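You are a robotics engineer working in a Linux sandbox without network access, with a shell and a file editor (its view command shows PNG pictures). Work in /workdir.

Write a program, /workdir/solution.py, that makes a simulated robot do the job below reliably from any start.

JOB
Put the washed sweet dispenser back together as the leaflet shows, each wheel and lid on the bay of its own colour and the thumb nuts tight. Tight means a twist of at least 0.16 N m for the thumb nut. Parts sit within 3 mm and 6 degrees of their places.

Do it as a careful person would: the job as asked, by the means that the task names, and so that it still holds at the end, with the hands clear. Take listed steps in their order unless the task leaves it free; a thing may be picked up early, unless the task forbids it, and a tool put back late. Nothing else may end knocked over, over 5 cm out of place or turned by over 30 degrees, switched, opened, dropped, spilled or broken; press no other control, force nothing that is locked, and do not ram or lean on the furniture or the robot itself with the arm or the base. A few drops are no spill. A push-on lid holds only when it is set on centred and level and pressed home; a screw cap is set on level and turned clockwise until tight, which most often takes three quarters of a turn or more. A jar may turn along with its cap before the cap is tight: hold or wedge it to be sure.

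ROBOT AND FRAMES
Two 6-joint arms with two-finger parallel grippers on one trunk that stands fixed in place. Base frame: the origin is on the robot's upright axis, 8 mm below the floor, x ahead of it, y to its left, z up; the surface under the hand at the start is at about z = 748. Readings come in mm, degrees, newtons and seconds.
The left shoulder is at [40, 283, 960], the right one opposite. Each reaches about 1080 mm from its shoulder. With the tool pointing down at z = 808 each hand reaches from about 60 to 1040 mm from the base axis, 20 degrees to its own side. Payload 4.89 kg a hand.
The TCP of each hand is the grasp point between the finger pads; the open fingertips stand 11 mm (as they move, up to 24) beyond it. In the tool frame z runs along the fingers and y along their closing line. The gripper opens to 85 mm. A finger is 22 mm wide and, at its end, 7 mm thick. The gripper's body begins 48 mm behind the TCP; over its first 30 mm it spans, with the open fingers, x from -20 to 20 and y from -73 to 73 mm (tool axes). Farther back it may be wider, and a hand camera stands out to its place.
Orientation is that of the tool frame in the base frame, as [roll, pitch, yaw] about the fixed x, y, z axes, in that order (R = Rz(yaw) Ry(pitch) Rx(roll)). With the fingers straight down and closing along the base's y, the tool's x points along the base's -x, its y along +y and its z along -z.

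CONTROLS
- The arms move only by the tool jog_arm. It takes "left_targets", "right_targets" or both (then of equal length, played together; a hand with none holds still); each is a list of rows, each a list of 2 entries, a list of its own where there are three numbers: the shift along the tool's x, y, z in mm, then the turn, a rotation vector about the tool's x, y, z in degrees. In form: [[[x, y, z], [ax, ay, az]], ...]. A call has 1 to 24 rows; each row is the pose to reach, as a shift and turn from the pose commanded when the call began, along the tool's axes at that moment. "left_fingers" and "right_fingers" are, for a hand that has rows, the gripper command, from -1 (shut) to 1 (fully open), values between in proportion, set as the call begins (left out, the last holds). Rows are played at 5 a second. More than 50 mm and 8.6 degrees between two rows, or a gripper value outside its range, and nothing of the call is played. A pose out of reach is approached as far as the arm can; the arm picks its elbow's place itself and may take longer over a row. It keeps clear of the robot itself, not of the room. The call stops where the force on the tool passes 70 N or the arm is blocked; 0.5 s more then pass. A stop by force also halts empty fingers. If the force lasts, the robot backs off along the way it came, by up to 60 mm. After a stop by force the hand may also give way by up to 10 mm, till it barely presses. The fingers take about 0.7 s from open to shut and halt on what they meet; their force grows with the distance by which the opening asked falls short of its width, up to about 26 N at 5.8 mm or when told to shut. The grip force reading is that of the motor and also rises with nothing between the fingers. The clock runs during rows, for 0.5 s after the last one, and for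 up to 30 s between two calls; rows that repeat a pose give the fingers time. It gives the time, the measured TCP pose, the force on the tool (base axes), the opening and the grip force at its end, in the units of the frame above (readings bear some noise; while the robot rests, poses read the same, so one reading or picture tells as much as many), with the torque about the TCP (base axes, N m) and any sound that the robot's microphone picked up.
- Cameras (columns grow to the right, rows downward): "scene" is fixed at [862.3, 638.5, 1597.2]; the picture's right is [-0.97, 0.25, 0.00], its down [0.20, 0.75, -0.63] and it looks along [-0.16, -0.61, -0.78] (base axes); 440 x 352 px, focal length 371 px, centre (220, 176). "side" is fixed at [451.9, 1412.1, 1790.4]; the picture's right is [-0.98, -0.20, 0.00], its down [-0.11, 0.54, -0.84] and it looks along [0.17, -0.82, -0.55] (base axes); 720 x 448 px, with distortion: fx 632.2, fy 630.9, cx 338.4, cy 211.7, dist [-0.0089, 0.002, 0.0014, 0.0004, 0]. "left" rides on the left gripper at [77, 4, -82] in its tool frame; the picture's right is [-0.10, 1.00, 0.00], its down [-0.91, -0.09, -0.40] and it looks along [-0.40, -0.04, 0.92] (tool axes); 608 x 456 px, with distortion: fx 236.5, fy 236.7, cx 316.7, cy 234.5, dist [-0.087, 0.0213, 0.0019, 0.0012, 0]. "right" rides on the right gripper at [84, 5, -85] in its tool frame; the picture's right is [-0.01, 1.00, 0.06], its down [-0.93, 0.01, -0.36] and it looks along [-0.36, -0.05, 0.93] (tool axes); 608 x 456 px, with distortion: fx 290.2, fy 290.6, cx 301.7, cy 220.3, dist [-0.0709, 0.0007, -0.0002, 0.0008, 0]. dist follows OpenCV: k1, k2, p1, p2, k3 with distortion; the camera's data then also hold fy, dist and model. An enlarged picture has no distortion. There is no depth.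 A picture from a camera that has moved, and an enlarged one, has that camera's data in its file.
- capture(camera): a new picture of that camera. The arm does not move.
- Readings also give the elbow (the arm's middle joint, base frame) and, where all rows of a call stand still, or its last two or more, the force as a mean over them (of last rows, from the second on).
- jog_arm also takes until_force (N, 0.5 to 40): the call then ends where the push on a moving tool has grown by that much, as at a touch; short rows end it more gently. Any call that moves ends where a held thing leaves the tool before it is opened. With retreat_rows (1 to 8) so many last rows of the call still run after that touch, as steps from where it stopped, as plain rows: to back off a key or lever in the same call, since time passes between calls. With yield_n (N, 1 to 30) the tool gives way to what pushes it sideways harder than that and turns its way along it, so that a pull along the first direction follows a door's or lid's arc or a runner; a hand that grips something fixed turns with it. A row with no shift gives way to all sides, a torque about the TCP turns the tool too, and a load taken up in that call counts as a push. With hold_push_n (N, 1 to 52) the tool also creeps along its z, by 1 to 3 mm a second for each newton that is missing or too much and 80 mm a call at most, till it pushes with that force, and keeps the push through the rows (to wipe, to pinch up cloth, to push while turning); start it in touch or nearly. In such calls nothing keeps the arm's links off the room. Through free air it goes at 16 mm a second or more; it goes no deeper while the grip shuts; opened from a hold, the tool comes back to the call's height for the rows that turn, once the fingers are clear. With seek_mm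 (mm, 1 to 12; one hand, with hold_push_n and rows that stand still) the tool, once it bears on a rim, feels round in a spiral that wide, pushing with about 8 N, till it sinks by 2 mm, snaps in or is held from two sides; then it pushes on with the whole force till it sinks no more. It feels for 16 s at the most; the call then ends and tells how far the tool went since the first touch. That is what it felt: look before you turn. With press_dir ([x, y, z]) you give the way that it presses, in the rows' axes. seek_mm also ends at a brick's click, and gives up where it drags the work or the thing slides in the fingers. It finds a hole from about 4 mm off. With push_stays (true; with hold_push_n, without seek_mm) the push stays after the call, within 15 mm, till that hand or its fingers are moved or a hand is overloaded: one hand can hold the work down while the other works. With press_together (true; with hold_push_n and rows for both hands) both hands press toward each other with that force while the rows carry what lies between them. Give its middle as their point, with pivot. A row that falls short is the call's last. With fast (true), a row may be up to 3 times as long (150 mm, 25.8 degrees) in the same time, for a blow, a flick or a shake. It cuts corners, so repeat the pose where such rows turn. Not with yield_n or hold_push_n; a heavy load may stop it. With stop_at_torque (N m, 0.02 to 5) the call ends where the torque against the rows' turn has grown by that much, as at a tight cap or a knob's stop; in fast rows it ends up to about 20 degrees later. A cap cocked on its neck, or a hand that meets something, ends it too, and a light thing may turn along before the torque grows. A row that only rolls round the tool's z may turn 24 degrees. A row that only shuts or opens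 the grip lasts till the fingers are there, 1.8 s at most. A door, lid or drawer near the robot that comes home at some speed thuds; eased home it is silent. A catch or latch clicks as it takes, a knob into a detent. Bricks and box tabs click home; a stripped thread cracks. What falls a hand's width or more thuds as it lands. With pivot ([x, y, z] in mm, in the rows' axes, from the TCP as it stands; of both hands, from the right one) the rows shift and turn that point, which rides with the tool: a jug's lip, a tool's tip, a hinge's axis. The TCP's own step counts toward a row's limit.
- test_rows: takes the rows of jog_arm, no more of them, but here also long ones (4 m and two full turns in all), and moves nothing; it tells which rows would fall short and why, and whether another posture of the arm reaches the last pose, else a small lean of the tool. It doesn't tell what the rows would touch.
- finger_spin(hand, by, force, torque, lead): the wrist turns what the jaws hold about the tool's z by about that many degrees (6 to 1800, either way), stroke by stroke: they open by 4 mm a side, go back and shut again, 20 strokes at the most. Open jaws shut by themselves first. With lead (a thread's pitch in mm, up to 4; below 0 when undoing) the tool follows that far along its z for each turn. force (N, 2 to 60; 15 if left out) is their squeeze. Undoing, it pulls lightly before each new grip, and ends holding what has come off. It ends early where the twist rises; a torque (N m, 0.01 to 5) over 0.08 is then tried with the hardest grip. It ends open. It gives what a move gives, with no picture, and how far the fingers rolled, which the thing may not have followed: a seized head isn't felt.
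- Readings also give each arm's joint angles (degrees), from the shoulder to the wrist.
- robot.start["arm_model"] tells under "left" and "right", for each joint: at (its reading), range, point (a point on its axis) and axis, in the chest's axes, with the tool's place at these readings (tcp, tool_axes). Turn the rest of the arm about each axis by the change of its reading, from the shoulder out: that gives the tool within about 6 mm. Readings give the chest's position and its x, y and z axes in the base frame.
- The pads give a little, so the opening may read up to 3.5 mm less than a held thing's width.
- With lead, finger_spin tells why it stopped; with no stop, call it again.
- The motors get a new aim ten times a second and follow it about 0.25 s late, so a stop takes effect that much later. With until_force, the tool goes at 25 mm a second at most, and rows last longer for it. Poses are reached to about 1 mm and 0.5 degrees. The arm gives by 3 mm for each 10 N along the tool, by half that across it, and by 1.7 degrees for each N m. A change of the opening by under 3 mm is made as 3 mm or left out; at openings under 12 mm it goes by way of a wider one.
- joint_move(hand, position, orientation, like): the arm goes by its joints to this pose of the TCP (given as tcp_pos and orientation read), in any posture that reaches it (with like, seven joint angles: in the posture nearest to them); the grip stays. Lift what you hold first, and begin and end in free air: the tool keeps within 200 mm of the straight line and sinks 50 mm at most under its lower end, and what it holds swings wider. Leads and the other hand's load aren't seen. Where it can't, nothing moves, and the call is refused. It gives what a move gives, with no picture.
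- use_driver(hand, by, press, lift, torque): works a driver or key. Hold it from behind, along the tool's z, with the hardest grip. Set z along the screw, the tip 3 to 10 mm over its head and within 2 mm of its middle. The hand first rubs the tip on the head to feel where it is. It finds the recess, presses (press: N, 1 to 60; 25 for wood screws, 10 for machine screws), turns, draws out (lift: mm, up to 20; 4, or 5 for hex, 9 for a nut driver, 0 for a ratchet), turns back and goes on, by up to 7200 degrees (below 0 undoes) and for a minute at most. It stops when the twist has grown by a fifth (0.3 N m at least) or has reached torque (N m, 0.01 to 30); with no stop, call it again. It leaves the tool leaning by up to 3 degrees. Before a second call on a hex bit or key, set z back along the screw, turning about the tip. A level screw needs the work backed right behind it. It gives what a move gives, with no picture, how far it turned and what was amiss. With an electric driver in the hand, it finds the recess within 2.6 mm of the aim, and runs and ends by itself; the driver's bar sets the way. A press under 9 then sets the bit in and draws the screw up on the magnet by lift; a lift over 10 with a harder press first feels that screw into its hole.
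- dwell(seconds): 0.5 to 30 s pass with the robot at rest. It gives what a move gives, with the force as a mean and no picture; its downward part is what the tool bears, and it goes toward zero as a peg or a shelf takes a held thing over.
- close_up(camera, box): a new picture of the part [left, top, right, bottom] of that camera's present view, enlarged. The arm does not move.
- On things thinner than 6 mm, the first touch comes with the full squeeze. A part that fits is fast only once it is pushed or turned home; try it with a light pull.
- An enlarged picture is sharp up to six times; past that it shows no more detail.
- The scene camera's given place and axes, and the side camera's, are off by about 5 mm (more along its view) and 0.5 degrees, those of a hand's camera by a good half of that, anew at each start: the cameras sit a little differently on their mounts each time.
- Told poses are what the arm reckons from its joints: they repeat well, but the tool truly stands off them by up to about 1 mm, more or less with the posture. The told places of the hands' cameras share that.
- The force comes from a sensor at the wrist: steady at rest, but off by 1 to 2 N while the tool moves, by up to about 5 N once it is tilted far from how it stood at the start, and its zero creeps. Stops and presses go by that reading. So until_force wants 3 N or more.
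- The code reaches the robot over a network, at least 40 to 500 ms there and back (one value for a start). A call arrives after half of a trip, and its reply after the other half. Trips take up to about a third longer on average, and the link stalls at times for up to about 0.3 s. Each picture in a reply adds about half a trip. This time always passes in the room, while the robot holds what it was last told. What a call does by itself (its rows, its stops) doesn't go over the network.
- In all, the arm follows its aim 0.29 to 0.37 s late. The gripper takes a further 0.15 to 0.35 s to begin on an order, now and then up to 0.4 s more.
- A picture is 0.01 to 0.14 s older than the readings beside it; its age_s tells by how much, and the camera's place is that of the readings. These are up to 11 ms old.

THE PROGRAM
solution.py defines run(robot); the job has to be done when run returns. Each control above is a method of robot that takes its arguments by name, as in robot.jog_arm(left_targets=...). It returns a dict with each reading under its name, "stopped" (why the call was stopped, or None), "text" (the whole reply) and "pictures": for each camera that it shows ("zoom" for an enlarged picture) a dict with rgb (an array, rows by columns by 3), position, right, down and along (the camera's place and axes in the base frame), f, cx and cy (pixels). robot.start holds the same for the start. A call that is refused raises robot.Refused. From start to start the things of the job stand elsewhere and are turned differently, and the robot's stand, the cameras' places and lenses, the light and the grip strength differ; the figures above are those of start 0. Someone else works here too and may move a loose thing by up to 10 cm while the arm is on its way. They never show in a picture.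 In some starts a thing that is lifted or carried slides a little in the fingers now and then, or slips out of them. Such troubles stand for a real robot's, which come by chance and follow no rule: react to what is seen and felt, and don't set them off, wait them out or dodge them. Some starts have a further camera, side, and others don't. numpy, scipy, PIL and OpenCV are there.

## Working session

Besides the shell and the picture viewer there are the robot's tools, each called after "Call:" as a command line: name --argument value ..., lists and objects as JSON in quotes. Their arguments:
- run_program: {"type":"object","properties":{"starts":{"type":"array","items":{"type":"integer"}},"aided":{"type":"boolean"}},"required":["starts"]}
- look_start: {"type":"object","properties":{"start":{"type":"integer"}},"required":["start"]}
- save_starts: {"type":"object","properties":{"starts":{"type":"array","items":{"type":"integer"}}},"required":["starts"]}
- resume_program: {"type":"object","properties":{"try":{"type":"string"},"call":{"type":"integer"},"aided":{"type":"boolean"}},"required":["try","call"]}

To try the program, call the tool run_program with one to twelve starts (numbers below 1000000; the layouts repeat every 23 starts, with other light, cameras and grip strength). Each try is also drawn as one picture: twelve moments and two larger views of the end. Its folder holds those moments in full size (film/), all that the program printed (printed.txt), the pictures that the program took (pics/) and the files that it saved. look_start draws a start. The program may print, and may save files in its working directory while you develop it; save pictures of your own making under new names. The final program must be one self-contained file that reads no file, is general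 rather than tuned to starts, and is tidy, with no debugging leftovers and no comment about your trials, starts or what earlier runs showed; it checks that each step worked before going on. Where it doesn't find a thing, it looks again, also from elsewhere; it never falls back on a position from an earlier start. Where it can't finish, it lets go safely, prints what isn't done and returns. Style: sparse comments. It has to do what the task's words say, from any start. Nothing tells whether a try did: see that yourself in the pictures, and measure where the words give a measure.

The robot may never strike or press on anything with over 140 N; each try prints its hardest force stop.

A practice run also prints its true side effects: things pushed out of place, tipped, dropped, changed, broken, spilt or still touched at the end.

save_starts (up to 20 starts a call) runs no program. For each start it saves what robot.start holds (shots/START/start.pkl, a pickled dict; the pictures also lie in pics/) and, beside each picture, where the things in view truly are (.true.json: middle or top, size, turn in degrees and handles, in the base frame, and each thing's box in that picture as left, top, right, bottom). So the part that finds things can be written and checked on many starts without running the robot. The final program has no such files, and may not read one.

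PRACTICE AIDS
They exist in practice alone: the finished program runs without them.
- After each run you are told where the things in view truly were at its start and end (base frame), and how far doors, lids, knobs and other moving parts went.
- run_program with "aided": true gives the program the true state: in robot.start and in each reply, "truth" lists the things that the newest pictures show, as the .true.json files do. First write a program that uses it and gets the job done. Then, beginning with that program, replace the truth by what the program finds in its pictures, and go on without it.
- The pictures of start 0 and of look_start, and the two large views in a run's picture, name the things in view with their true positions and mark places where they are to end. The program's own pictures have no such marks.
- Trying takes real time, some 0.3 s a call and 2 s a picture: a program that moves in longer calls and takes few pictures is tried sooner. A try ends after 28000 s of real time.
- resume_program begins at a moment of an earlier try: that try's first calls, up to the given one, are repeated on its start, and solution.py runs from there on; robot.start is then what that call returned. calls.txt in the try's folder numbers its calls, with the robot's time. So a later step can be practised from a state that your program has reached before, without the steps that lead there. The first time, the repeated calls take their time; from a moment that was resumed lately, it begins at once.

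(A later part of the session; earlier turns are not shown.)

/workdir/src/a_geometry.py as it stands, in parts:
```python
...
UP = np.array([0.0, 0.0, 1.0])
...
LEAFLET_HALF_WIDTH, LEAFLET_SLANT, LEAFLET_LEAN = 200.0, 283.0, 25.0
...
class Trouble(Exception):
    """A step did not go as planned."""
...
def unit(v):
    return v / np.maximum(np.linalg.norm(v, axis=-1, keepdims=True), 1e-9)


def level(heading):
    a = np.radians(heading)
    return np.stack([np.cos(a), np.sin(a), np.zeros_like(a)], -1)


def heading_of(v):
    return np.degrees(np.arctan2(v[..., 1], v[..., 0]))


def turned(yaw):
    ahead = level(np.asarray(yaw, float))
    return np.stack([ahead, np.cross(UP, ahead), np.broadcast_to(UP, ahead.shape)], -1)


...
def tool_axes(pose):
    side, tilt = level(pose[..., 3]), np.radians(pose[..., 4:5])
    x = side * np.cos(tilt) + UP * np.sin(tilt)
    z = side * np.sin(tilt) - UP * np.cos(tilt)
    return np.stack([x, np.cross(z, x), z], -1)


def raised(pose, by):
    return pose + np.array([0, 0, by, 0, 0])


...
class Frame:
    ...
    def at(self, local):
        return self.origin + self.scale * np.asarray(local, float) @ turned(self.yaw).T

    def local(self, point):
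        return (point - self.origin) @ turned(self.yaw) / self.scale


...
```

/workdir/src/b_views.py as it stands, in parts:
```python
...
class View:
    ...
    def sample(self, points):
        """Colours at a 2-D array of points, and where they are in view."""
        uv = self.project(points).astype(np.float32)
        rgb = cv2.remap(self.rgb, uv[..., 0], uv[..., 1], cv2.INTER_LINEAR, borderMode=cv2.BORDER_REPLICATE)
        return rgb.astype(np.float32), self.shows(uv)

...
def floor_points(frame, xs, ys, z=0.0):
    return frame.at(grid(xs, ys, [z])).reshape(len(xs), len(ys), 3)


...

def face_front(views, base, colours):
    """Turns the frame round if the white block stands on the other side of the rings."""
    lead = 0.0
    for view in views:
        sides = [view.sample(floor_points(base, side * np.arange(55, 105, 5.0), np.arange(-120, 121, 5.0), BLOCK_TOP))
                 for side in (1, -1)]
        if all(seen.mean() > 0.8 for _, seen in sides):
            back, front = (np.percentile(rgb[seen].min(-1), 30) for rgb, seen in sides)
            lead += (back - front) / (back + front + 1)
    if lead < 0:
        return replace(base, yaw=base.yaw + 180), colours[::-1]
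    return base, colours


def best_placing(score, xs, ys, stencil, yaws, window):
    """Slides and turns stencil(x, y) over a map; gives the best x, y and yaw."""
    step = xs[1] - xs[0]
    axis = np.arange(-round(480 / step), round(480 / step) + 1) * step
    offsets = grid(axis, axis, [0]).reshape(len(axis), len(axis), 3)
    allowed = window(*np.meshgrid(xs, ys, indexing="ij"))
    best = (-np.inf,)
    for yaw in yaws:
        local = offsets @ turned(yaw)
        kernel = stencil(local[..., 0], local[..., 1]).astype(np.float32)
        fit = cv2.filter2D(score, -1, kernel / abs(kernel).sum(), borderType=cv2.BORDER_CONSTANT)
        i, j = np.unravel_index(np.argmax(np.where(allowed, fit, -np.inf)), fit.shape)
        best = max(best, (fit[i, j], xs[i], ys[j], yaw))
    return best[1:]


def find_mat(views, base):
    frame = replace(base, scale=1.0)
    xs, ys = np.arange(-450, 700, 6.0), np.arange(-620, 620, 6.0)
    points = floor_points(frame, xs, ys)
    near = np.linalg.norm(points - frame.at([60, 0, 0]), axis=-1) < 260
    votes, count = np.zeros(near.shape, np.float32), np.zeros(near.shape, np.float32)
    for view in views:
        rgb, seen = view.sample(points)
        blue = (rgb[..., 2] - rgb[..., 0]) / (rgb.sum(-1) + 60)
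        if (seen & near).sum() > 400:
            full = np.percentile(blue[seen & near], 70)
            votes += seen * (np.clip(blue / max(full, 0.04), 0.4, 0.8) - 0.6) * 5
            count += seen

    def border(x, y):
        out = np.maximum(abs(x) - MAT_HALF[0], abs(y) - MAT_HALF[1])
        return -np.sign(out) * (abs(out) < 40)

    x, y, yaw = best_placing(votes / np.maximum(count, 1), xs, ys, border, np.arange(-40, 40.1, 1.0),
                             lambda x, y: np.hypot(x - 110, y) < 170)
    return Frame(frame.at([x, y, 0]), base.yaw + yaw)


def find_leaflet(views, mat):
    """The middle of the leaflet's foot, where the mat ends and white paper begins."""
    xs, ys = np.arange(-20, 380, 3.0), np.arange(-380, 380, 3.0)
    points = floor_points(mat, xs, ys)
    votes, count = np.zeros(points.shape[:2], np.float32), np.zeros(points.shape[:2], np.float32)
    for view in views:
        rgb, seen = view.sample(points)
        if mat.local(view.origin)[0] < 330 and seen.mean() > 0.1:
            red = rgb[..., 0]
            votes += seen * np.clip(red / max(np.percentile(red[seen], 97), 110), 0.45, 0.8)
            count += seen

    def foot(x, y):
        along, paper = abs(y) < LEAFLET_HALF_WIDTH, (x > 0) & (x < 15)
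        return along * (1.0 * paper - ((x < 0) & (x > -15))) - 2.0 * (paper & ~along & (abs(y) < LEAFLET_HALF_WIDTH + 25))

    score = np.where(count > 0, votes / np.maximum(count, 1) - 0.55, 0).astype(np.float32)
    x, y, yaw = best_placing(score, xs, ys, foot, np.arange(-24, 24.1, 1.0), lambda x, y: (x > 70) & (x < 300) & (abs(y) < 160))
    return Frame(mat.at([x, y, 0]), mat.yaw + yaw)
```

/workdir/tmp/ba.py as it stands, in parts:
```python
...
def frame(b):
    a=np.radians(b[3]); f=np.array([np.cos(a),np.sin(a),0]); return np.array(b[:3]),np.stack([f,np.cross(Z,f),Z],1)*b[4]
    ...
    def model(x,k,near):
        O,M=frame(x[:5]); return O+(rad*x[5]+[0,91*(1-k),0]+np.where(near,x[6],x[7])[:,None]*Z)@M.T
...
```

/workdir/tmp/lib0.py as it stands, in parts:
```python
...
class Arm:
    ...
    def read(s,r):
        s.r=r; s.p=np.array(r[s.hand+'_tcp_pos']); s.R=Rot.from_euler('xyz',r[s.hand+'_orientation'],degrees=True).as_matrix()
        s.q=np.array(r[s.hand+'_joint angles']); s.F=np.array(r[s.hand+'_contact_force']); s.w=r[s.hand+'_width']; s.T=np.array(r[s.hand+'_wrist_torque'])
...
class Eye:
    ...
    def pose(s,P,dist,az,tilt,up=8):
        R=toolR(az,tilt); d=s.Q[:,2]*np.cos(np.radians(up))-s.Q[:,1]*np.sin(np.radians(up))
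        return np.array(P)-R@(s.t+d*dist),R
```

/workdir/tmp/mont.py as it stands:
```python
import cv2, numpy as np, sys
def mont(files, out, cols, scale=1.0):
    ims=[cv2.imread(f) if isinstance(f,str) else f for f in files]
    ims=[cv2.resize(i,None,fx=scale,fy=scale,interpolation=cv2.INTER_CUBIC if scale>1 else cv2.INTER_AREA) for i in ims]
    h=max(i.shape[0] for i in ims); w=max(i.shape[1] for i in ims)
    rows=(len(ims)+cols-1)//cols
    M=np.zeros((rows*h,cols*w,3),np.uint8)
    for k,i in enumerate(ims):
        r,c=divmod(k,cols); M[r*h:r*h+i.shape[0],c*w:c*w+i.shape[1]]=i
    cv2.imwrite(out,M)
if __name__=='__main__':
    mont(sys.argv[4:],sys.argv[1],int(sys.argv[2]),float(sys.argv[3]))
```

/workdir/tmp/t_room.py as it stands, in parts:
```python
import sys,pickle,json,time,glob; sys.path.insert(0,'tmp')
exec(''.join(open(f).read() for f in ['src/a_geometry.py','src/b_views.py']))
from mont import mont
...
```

View /workdir/tmp/a.png

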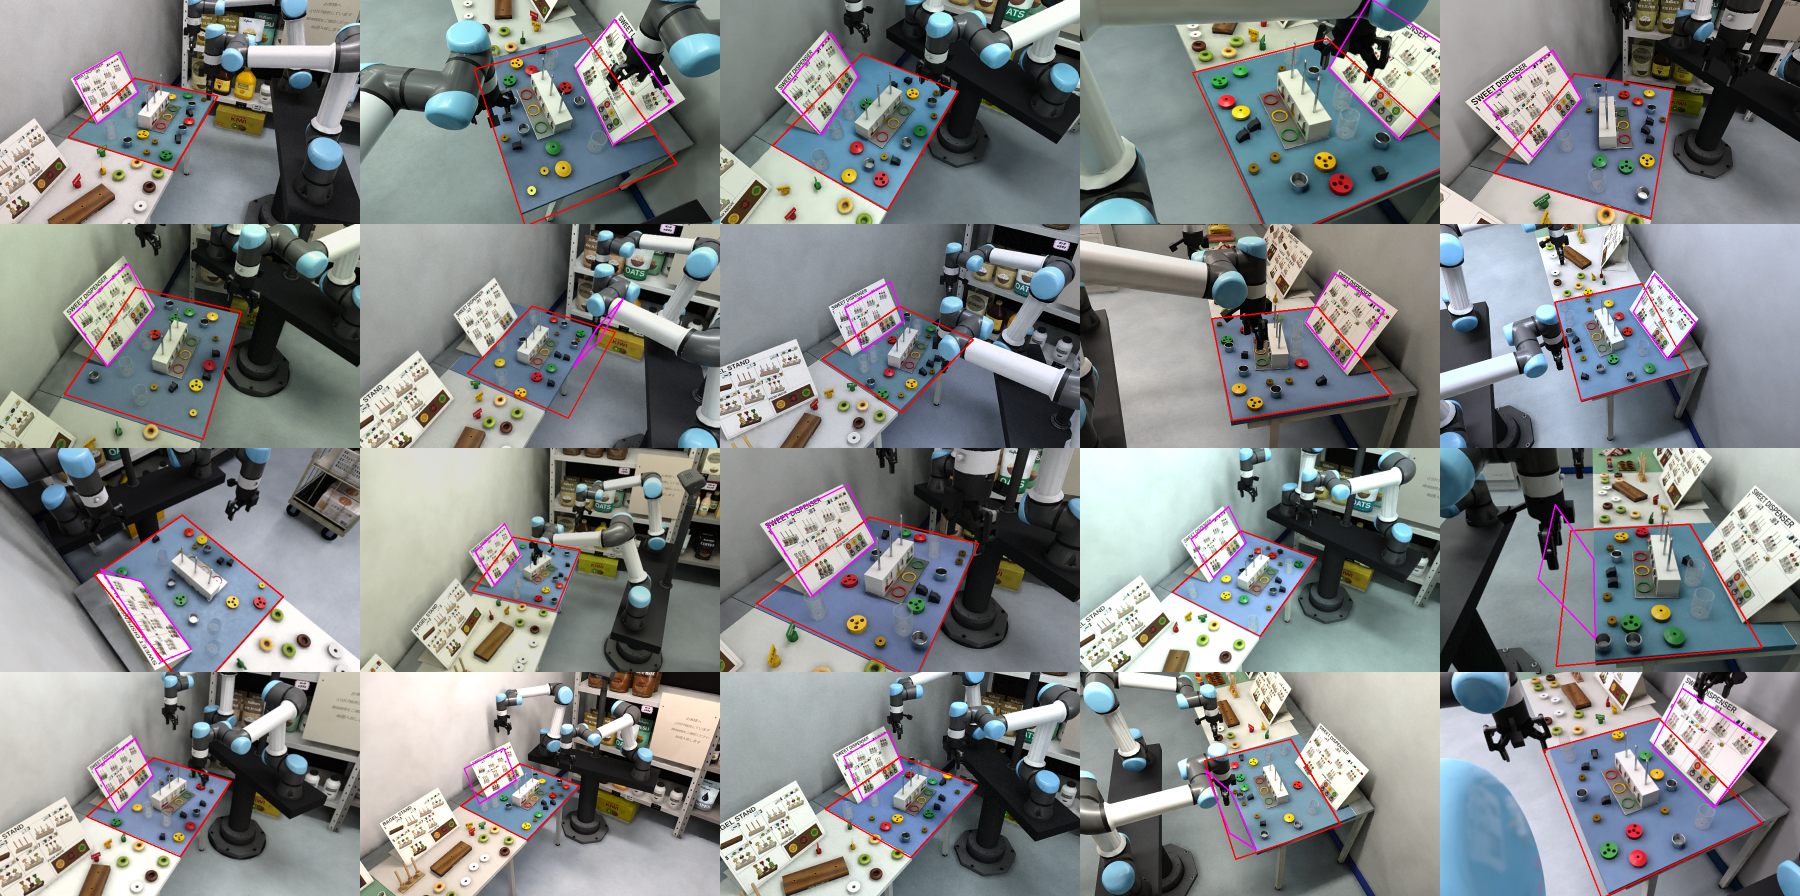

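```bash
cd /workdir; python3 - <<'E'
s=open('src/b_views.py').read()
a=s.index('def face_front'); b=s.index('def best_placing')
s=s[:a]+'''def blueness(rgb):
    return (rgb[..., 2] - rgb[..., 0]) / (rgb.sum(-1) + 60)


def face_front(views, base, colours):
    """Turns the frame round unless the bare mat lies before the rings and the block behind them."""
    lead = 0.0
    for view in views:
        sides = [view.sample(floor_points(base, side * np.arange(50, 105, 5.0), np.arange(-120, 121, 5.0)))
                 for side in (-1, 1)]
        if all(seen.mean() > 0.6 for _, seen in sides):
            front, back = (np.percentile(blueness(rgb)[seen], 70) for rgb, seen in sides)
            lead += front - back
    if lead < 0:
        return replace(base, yaw=base.yaw + 180), colours[::-1]
    return base, colours


'''+s[b:]
s=s.replace("blue = (rgb[..., 2] - rgb[..., 0]) / (rgb.sum(-1) + 60)\n        if (seen & near)","blue = blueness(rgb)\n        if (seen & near)")
s=s.replace('''        along, paper = abs(y) < LEAFLET_HALF_WIDTH, (x > 0) & (x < 15)
        return along * (1.0 * paper - ((x < 0) & (x > -15))) - 2.0 * (paper & ~along & (abs(y) < LEAFLET_HALF_WIDTH + 25))
''','''        return np.sign(x) * (abs(x) < 15) * (abs(y) < LEAFLET_HALF_WIDTH)
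''')
s=s.replace('''    return Frame(mat.at([x, y, 0]), mat.yaw + yaw)
''','''    leaflet = Frame(mat.at([x, y, 0]), mat.yaw + yaw)

    across, lean = np.arange(-400, 400, 4.0), np.radians(LEAFLET_LEAN)
    slant, side = np.meshgrid(np.arange(10, LEAFLET_SLANT - 20, 6.0), across, indexing="ij")
    board = leaflet.at(np.stack([slant * np.sin(lean), side, slant * np.cos(lean)], -1))
    rise = np.zeros(len(across))
    for view in views:
        rgb, seen = view.sample(board)
        if leaflet.local(view.origin) @ [-np.cos(lean), 0, np.sin(lean)] > 120 and seen.mean() > 0.1:
            paper = rgb[..., 0] / max(np.percentile(rgb[..., 0][seen], 95), 110)
            rise[3:-3] += ((paper[:, 6:] - paper[:, :-6]).clip(-0.3, 0.3) * (seen[:, 6:] & seen[:, :-6])).mean(0)
    width = round(LEAFLET_HALF_WIDTH / 2)
    shift = across[np.argmax(rise[:-width] - rise[width:])] + LEAFLET_HALF_WIDTH
    return replace(leaflet, origin=leaflet.at([0, shift, 0]))
''')
open('src/b_views.py','w').write(s)
E
python3 tmp/t_room.py | cut -d']' -f3- | cut -c1-100 | awk '{printf "%d:%s\n",NR-1,$0}'
cat > src/c_space.py <<'E'
# ---------------------------------------------------------------- arm and room models

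UPPER_ARM, FOREARM, WRIST_OFFSET, WRIST_LINK, TOOL_LENGTH = 425.0, 392.0, 134.0, 100.0, 242.0
PAD_SLACK = 5.0  # the pads may come this much nearer to things than the rest of the hand
TIGHT, ROOMY = 6.0, 14.0


def fingertip(width):
    """How far the pads reach beyond the TCP."""
    return float(np.interp(width, [0, 20, 30, 47, 60, 73, 85], [24.5, 24.6, 24.2, 22.3, 19.7, 16.0, 11.0]))


def beads(start, end, radius, count, xs=(0.0,)):
    line = np.linspace(start, end, count)
    return np.concatenate([np.c_[line + [x, 0, 0], np.full(count, radius)] for x in xs])


class ArmModel:
    """Kinematics of one arm, and its shape as spheres (x, y, z, radius)."""

    def __init__(self, side, shoulder, camera_middle):
        self.sign = 1.0 if side == "right" else -1.0
        self.shoulder = shoulder
        ring = np.c_[28 * level(np.arange(0, 360, 30.0))[:, :2], np.full(12, -105.0), np.full(12, 11.0)]
        self.body = np.concatenate([
            ring, beads([0, 0, -138], [0, 0, -262], 42, 6),
            beads([0, -16, -58], [0, 16, -58], 10, 4, (-10, 10)), beads([0, -31, -82], [0, 31, -82], 12, 5, (-9, 9)),
            beads([-51, -9, -88], [-51, 9, -88], 7, 3), beads([-46, 0, -98], [-46, 0, -112], 16, 2),
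            beads([45, 0, -121], [65, 0, -112], 10, 3), beads(camera_middle - [0, 9, 0], camera_middle + [0, 9, 0], 19, 3)])

    def hand(self, width, opening):
        """Spheres in the tool frame for fingers that move between width and opening."""
        tip, half = fingertip(width), opening / 2
        knuckle = fingertip(opening) - 50
        finger = np.concatenate([
            beads([0, half + 3.5, tip - 3.5], [0, half + 3.5, tip - 34], 3.5 - PAD_SLACK, 5, (-7.5, 0, 7.5)),
            beads([0, half + 7, tip - 13], [0, half + 7, tip - 44], 7 - PAD_SLACK, 5),
            beads([0, half + 20, knuckle], [0, 52 + opening / 7, knuckle - 48], 9, 6, (-6, 6)),
            beads([0, half + 8, knuckle + 3], [0, 14, -80], 7, 5, (-12, 12))])
        return np.concatenate([self.body, finger, finger * [1, -1, 1, 1]])

    def solve(self, poses):
        """For each pose: whether it is reachable, the swing, elbow and roll angles, the links' spheres."""
        axes = tool_axes(poses)
        x, z = axes[..., 0], axes[..., 2]
        wrist = poses[:, :3] - TOOL_LENGTH * z - self.shoulder
        span = np.hypot(wrist[:, 0], wrist[:, 1])
        swing = heading_of(wrist) - self.sign * np.degrees(np.arcsin(np.minimum(WRIST_OFFSET / span, 1)))
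        out = level(swing)
        inward = self.sign * np.cross(UP, out)
        link = unit(self.sign * np.cross(z, inward))
        knuckle = wrist - WRIST_LINK * link
        far, high = (knuckle * out).sum(1), knuckle[:, 2]
        cosine = (far ** 2 + high ** 2 - UPPER_ARM ** 2 - FOREARM ** 2) / (2 * UPPER_ARM * FOREARM)
        bend = np.arccos(cosine.clip(-1, 1))
        lift = np.arctan2(far, high) - np.arctan2(FOREARM * np.sin(bend), UPPER_ARM + FOREARM * np.cos(bend))
        roll = np.degrees(np.arctan2((np.cross(x, link) * z).sum(1), -(link * x).sum(1)))
        elbow = UPPER_ARM * (out * np.sin(lift)[:, None] + UP * np.cos(lift)[:, None])
        bend, lift = np.degrees(bend), np.degrees(lift)
        ok = ((bend > 9) & (bend < 145) & (abs(roll) < 171) & (lift > -32) & (abs(swing) < 100) & (far > 150)
              & (abs((z * inward).sum(1)) < 0.9))
        near = knuckle - WRIST_OFFSET * inward
        segments = [(138 * inward + 0.3 * elbow, 138 * inward + elbow, 62, 7), (elbow + 80 * inward, elbow + 20 * inward, 62, 2),
                    (elbow, near + 7 * inward, 44, 14), (near - 15 * inward, knuckle, 45, 6),
                    (knuckle - 18 * link, wrist, 45, 5)]
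        spheres = [np.c_[a + (b - a) * t + self.shoulder, np.full(len(poses), radius)]
                   for a, b, radius, count in segments for t in np.linspace(0, 1, count)]
        return ok, swing, bend, roll, np.stack(spheres, 1)

    def unwound(self, pose):
        """The pose with the heading that the wrist reaches without passing its stop."""
        swing = self.solve(pose[None])[1][0]
        return np.r_[pose[:3], swing + (pose[3] - swing) % 360, pose[4]]

    @staticmethod
    def placed(poses, spheres):
        centres = poses[:, None, :3] + spheres[:, :3] @ tool_axes(poses).transpose(0, 2, 1)
        return np.concatenate([centres, np.broadcast_to(spheres[:, 3:], centres.shape[:2] + (1,))], -1)


class Obstacles:
    def __init__(self, floor):
        self.floor, self.posts, self.boxes, self.balls = floor, [], [], None

    def post(self, top, radius):
        self.posts.append((np.asarray(top, np.float32), float(radius)))

    def box(self, frame, low, high, lean=0.0):
        axes = turned(frame.yaw) @ Rotation.from_euler("y", lean, degrees=True).as_matrix()
        low, high = frame.scale * np.array(low), frame.scale * np.array(high)
        self.boxes.append([np.float32(v) for v in (frame.origin + axes @ (low + high) / 2, axes, (high - low) / 2)])

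    def gaps(self, spheres):
        """Clearance of each set of spheres (rows) from each obstacle (columns)."""
        spheres = spheres.astype(np.float32)
        centres, radii = spheres[..., :3], spheres[..., 3]
        x, y, z = (np.ascontiguousarray(c) for c in np.moveaxis(centres, -1, 0))
        gaps = [(z - self.floor - radii).min(1)]
        lowest = (z - radii).min()
        for top, radius in self.posts:
            if top[2] + 60 > lowest:
                out = np.maximum(np.sqrt((x - top[0]) ** 2 + (y - top[1]) ** 2) - radius, 0)
                gaps.append((np.sqrt(out ** 2 + np.maximum(z - top[2], 0) ** 2) - radii - 9 * (out + z - top[2] < 0) * (out == 0)).min(1))
        for middle, axes, half in self.boxes:
            out = np.maximum(abs((centres - middle) @ axes) - half, 0)
            gap = np.sqrt(np.einsum("...i,...i", out, out))
            gaps.append((gap - radii - 9 * (gap == 0)).min(1))
        if self.balls is not None:
            big = spheres[:, spheres[0, :, 3] > 15]
            apart = np.linalg.norm(big[:, :, None, :3] - self.balls[:, :3].astype(np.float32), axis=-1)
            gaps.append((apart - big[:, :, None, 3] - self.balls[:, 3]).min((1, 2)))
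        return np.stack(gaps, 1)


def survey_poses(model, obstacles, poses, hand):
    """Reachability and clearances of poses; those out of reach get a negative clearance."""
    ok, _, bend, roll, links = model.solve(poses)
    gaps = np.full((len(poses), 1), -99.0)
    if ok.any():
        held = model.placed(poses[ok], hand)
        found = obstacles.gaps(np.concatenate([links[ok], held], 1))
        big = held[:, (hand[:, 3] > 15) & (hand[:, 2] > -150)]
        own = np.linalg.norm(big[:, :, None, :3] - links[ok][:, None, :23, :3], axis=-1)
        found = np.c_[found, (own - big[:, :, None, 3] - links[ok][:, None, :23, 3]).min((1, 2)) - 15]
        gaps = np.full((len(poses), found.shape[1]), -99.0)
        gaps[ok] = found
    return gaps, bend, roll


def pose_costs(model, obstacles, poses, hand, rise=0.0, least=TIGHT):
    """How awkward each pose is, with a straight rise above it; inf where it can't be taken."""
    cost = np.zeros(len(poses))
    for height in {0.0, rise}:
        alive = np.isfinite(cost)
        if alive.any():
            gaps, bend, roll = survey_poses(model, obstacles, raised(poses[alive], height), hand)
            more = ((np.maximum(least + 12 - gaps, 0) ** 2).sum(1) / 40 + np.maximum(32 - bend, 0) ** 2 / 90
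                    + np.maximum(abs(roll) - 150, 0) / 20)
            cost[alive] += np.where(gaps.min(1) >= least, more, np.inf)
    return cost


def pose_gap(a, b):
    """Roughly how far the hand's parts travel between two poses."""
    d = a - b
    return np.linalg.norm(d[..., :3], axis=-1) + 2.5 * np.hypot(d[..., 3], d[..., 4])


def find_path(model, obstacles, start, goal, hand, rng):
    """Poses and clearances along a free way from start to goal."""
    start, goal = model.unwound(start), model.unwound(goal)
    ends = survey_poses(model, obstacles, np.array([start, goal]), hand)[0].min(1)

    def leg(a, b):
        poses = np.linspace(a, b, int(pose_gap(a, b) / 8) + 2)
        gaps = survey_poses(model, obstacles, poses, hand)[0].min(1)
        needed = np.minimum(ROOMY, np.minimum(ends[0] + 0.12 * pose_gap(poses, start), ends[1] + 0.12 * pose_gap(poses, goal)))
        return (poses, gaps) if (gaps >= needed - 1).all() else None

    nodes, legs = [start, goal], {}
    for end in (start, goal):
        home = np.r_[unit(model.shoulder[:2] - end[:2]), 0, 0, 0]
        nodes += [raised(end, up) + back * home for up, back in ((50, 0), (120, 0), (220, 0), (70, 50), (160, 90), (260, 160))]
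    for attempt in range(8):
        if attempt:
            share = rng.choice([0.0, 1.0, 0.5, rng.random()], (40, 1))
            spread = np.array([50, 50, 0, 25, 0 if abs(start[4] - goal[4]) < 3 else 10]) * (0.6 + 0.4 * attempt)
            fresh = start + share * (goal - start) + spread * rng.normal(size=(40, 5))
            fresh[:, 2] = rng.uniform(min(start[2], goal[2]), max(start[2], goal[2], obstacles.floor + 380) + 30, 40)
            nodes += [model.unwound(p) for p in fresh[survey_poses(model, obstacles, fresh, hand)[0].min(1) > ROOMY]]
        lengths = pose_gap(np.array(nodes)[:, None], np.array(nodes)[None]) + 15
        queue, done = [(0.0, 0.0, 0, (0,))], set()
        while queue:
            _, so_far, node, way = heapq.heappop(queue)
            if node in done:
                continue
            if node and way[-2:] not in legs:
                legs[way[-2:]] = leg(nodes[way[-2]], nodes[node])
            if node and legs[way[-2:]] is None:
                continue
            if node == 1:
                return [legs[pair] for pair in zip(way, way[1:])]
            done.add(node)
            for other in set(range(len(nodes))) - done:
                total = so_far + lengths[node, other]
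                heapq.heappush(queue, (total + lengths[other, 1], total, other, way + (other,)))
    raise Trouble("no free way for the arm")


E
```

```text
0: -12 ['red', 'yellow', 'green'] base in mat [-114.    2.] 0 leaf [207.  15.] -6 0.7
1: -90 ['red', 'yellow', 'green'] base in mat [-120.   38.] 0 leaf [138.  -4.] -6 0.7
2: -80 ['red', 'yellow', 'green'] base in mat [-121.   -8.] -4 leaf [179.   5.] 9 0.7
3: -41 ['red', 'yellow', 'green'] base in mat [-102.    5.] -5 leaf [190. -17.] 0 0.7
4: -29 ['red', 'yellow', 'green'] base in mat [-97. -11.] 18 leaf [181.  55.] -6 0.7
5: -63 ['red', 'yellow', 'green'] base in mat [-121.  -10.] -3 leaf [159. -72.] -8 0.7
6: -15 ['red', 'yellow', 'green'] base in mat [-120.    2.] 0 leaf [194.   2.] 4 0.7
7: -17 ['red', 'yellow', 'green'] base in mat [-109.  -33.] 15 leaf [168.   9.] -2 0.7
8: -22 ['red', 'yellow', 'green'] base in mat [-116.   -4.] -9 leaf [184.   0.] 3 0.7
9: 6 ['red', 'yellow', 'green'] base in mat [-109.    5.] 5 leaf [185. -53.] 9 0.7
10: -77 ['red', 'yellow', 'green'] base in mat [-120.   -4.] 3 leaf [169.  38.] -6 0.7
11: -18 ['red', 'yellow', 'green'] base in mat [-124.   16.] -23 leaf [160.  68.] -6 0.7
12: -55 ['red', 'yellow', 'green'] base in mat [-120.   -4.] 0 leaf [145.  31.] -2 0.7
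13: -79 ['red', 'yellow', 'green'] base in mat [-120.    2.] 0 leaf [178. -38.] 3 0.8
14: -5 ['red', 'yellow', 'green'] base in mat [-108.   -1.] -5 leaf [186. -69.] -2 0.8
15: -68 ['red', 'yellow', 'green'] base in mat [-109.    5.] -11 leaf [176.  24.] 2 0.7
16: -95 ['red', 'yellow', 'green'] base in mat [-102.   -2.] 2 leaf [184. -17.] -5 0.7
17: -52 ['red', 'yellow', 'green'] base in mat [-107.  -12.] 4 leaf [178. -12.] 0 0.7
18: 8 ['red', 'yellow', 'green'] base in mat [-114.    8.] -3 leaf [196. -77.] 7 0.7
19: -87 ['red', 'yellow', 'green'] base in mat [-90. -10.] 0 leaf [172. -27.] 5 0.8
20: -12 ['red', 'yellow', 'green'] base in mat [-114.  -10.] 0 leaf [207.   8.] -6 0.7
21: -91 ['red', 'yellow', 'green'] base in mat [-120.   -4.] 0 leaf [139. -51.] -4 0.8
22: -29 ['red', 'yellow', 'green'] base in mat [-99.  -5.] 18 leaf [174.  45.] -8 0.8
23: -62 ['red', 'yellow', 'green'] base in mat [-120.  -16.] 0 leaf [167. -63.] -6 0.7
24: -18 ['red', 'yellow', 'green'] base in mat [-119.   29.] -24 leaf [169.  54.] -7 0.7
25: -10 ['red', 'yellow', 'green'] base in mat [-120.    2.] 0 leaf [201.   8.] -8 0.7
26: -28 ['red', 'yellow', 'green'] base in mat [-92. -10.] 19 leaf [172.  52.] -6 0.7
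27: -18 ['red', 'yellow', 'green'] base in mat [-107.    9.] -23 leaf [174.  66.] -10 0.7
```

```bash
cd /workdir && ls -la . src tmp runs
```

```text
.:
total 44
drwxr-xr-x  8 agent agent 4096 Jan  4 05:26 .
drwxr-xr-x 22 root  root  4096 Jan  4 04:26 ..
drwxr-xr-x  2 agent agent 4096 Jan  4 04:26 pics
drwxr-xr-x  7 agent agent 4096 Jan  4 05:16 runs
drwxr-xr-x 30 agent agent 4096 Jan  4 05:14 shots
-rw-r--r--  1 agent agent 6125 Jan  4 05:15 solution.py
drwxr-xr-x  2 agent agent 4096 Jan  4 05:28 src
drwxr-xr-x  3 agent agent 4096 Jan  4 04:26 start0
drwxr-xr-x  2 agent agent 4096 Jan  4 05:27 tmp

runs:
total 28
drwxr-xr-x 7 agent agent 4096 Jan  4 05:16 .
drwxr-xr-x 8 agent agent 4096 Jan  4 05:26 ..
drwxr-xr-x 4 agent agent 4096 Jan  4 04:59 002_start0
drwxr-xr-x 4 agent agent 4096 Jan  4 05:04 003_start0
drwxr-xr-x 4 agent agent 4096 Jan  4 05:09 004_start0
drwxr-xr-x 4 agent agent 4096 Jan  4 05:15 006_start2
drwxr-xr-x 4 agent agent 4096 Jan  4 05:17 007_start2

src:
total 36
drwxr-xr-x 2 agent agent  4096 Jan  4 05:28 .
drwxr-xr-x 8 agent agent  4096 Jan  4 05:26 ..
-rw-r--r-- 1 agent agent  3324 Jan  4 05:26 a_geometry.py
-rw-r--r-- 1 agent agent  8550 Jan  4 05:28 b_views.py
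-rw-r--r-- 1 agent agent 10132 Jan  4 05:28 c_space.py

tmp:
total 18440
drwxr-xr-x 2 agent agent     4096 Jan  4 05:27 .
drwxr-xr-x 8 agent agent     4096 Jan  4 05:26 ..
-rw-r--r-- 1 agent agent  2851266 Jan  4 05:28 a.png
-rw-r--r-- 1 agent agent  2226984 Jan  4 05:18 b.png
-rw-r--r-- 1 agent agent     3161 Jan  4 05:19 ba.py
-rw-r--r-- 1 agent agent 12427182 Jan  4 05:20 ba2.pkl
-rw-r--r-- 1 agent agent     1966 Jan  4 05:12 bases.pkl
-rw-r--r-- 1 agent agent  1304721 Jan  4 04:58 c.png
-rw-r--r-- 1 agent agent     1515 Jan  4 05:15 ex.py
-rw-r--r-- 1 agent agent     4610 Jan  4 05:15 lib0.py
-rw-r--r-- 1 agent agent      620 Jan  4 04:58 mont.py
-rw-r--r-- 1 agent agent     1324 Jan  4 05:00 ortho.py
-rw-r--r-- 1 agent agent     1497 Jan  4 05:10 rect.py
-rw-r--r-- 1 agent agent     2362 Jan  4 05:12 rings.py
-rw-r--r-- 1 agent agent     7637 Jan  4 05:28 rooms.pkl
-rw-r--r-- 1 agent agent      999 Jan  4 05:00 stats.py
-rw-r--r-- 1 agent agent     1016 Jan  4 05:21 t.py
-rw-r--r-- 1 agent agent     1250 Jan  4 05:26 t_room.py
```

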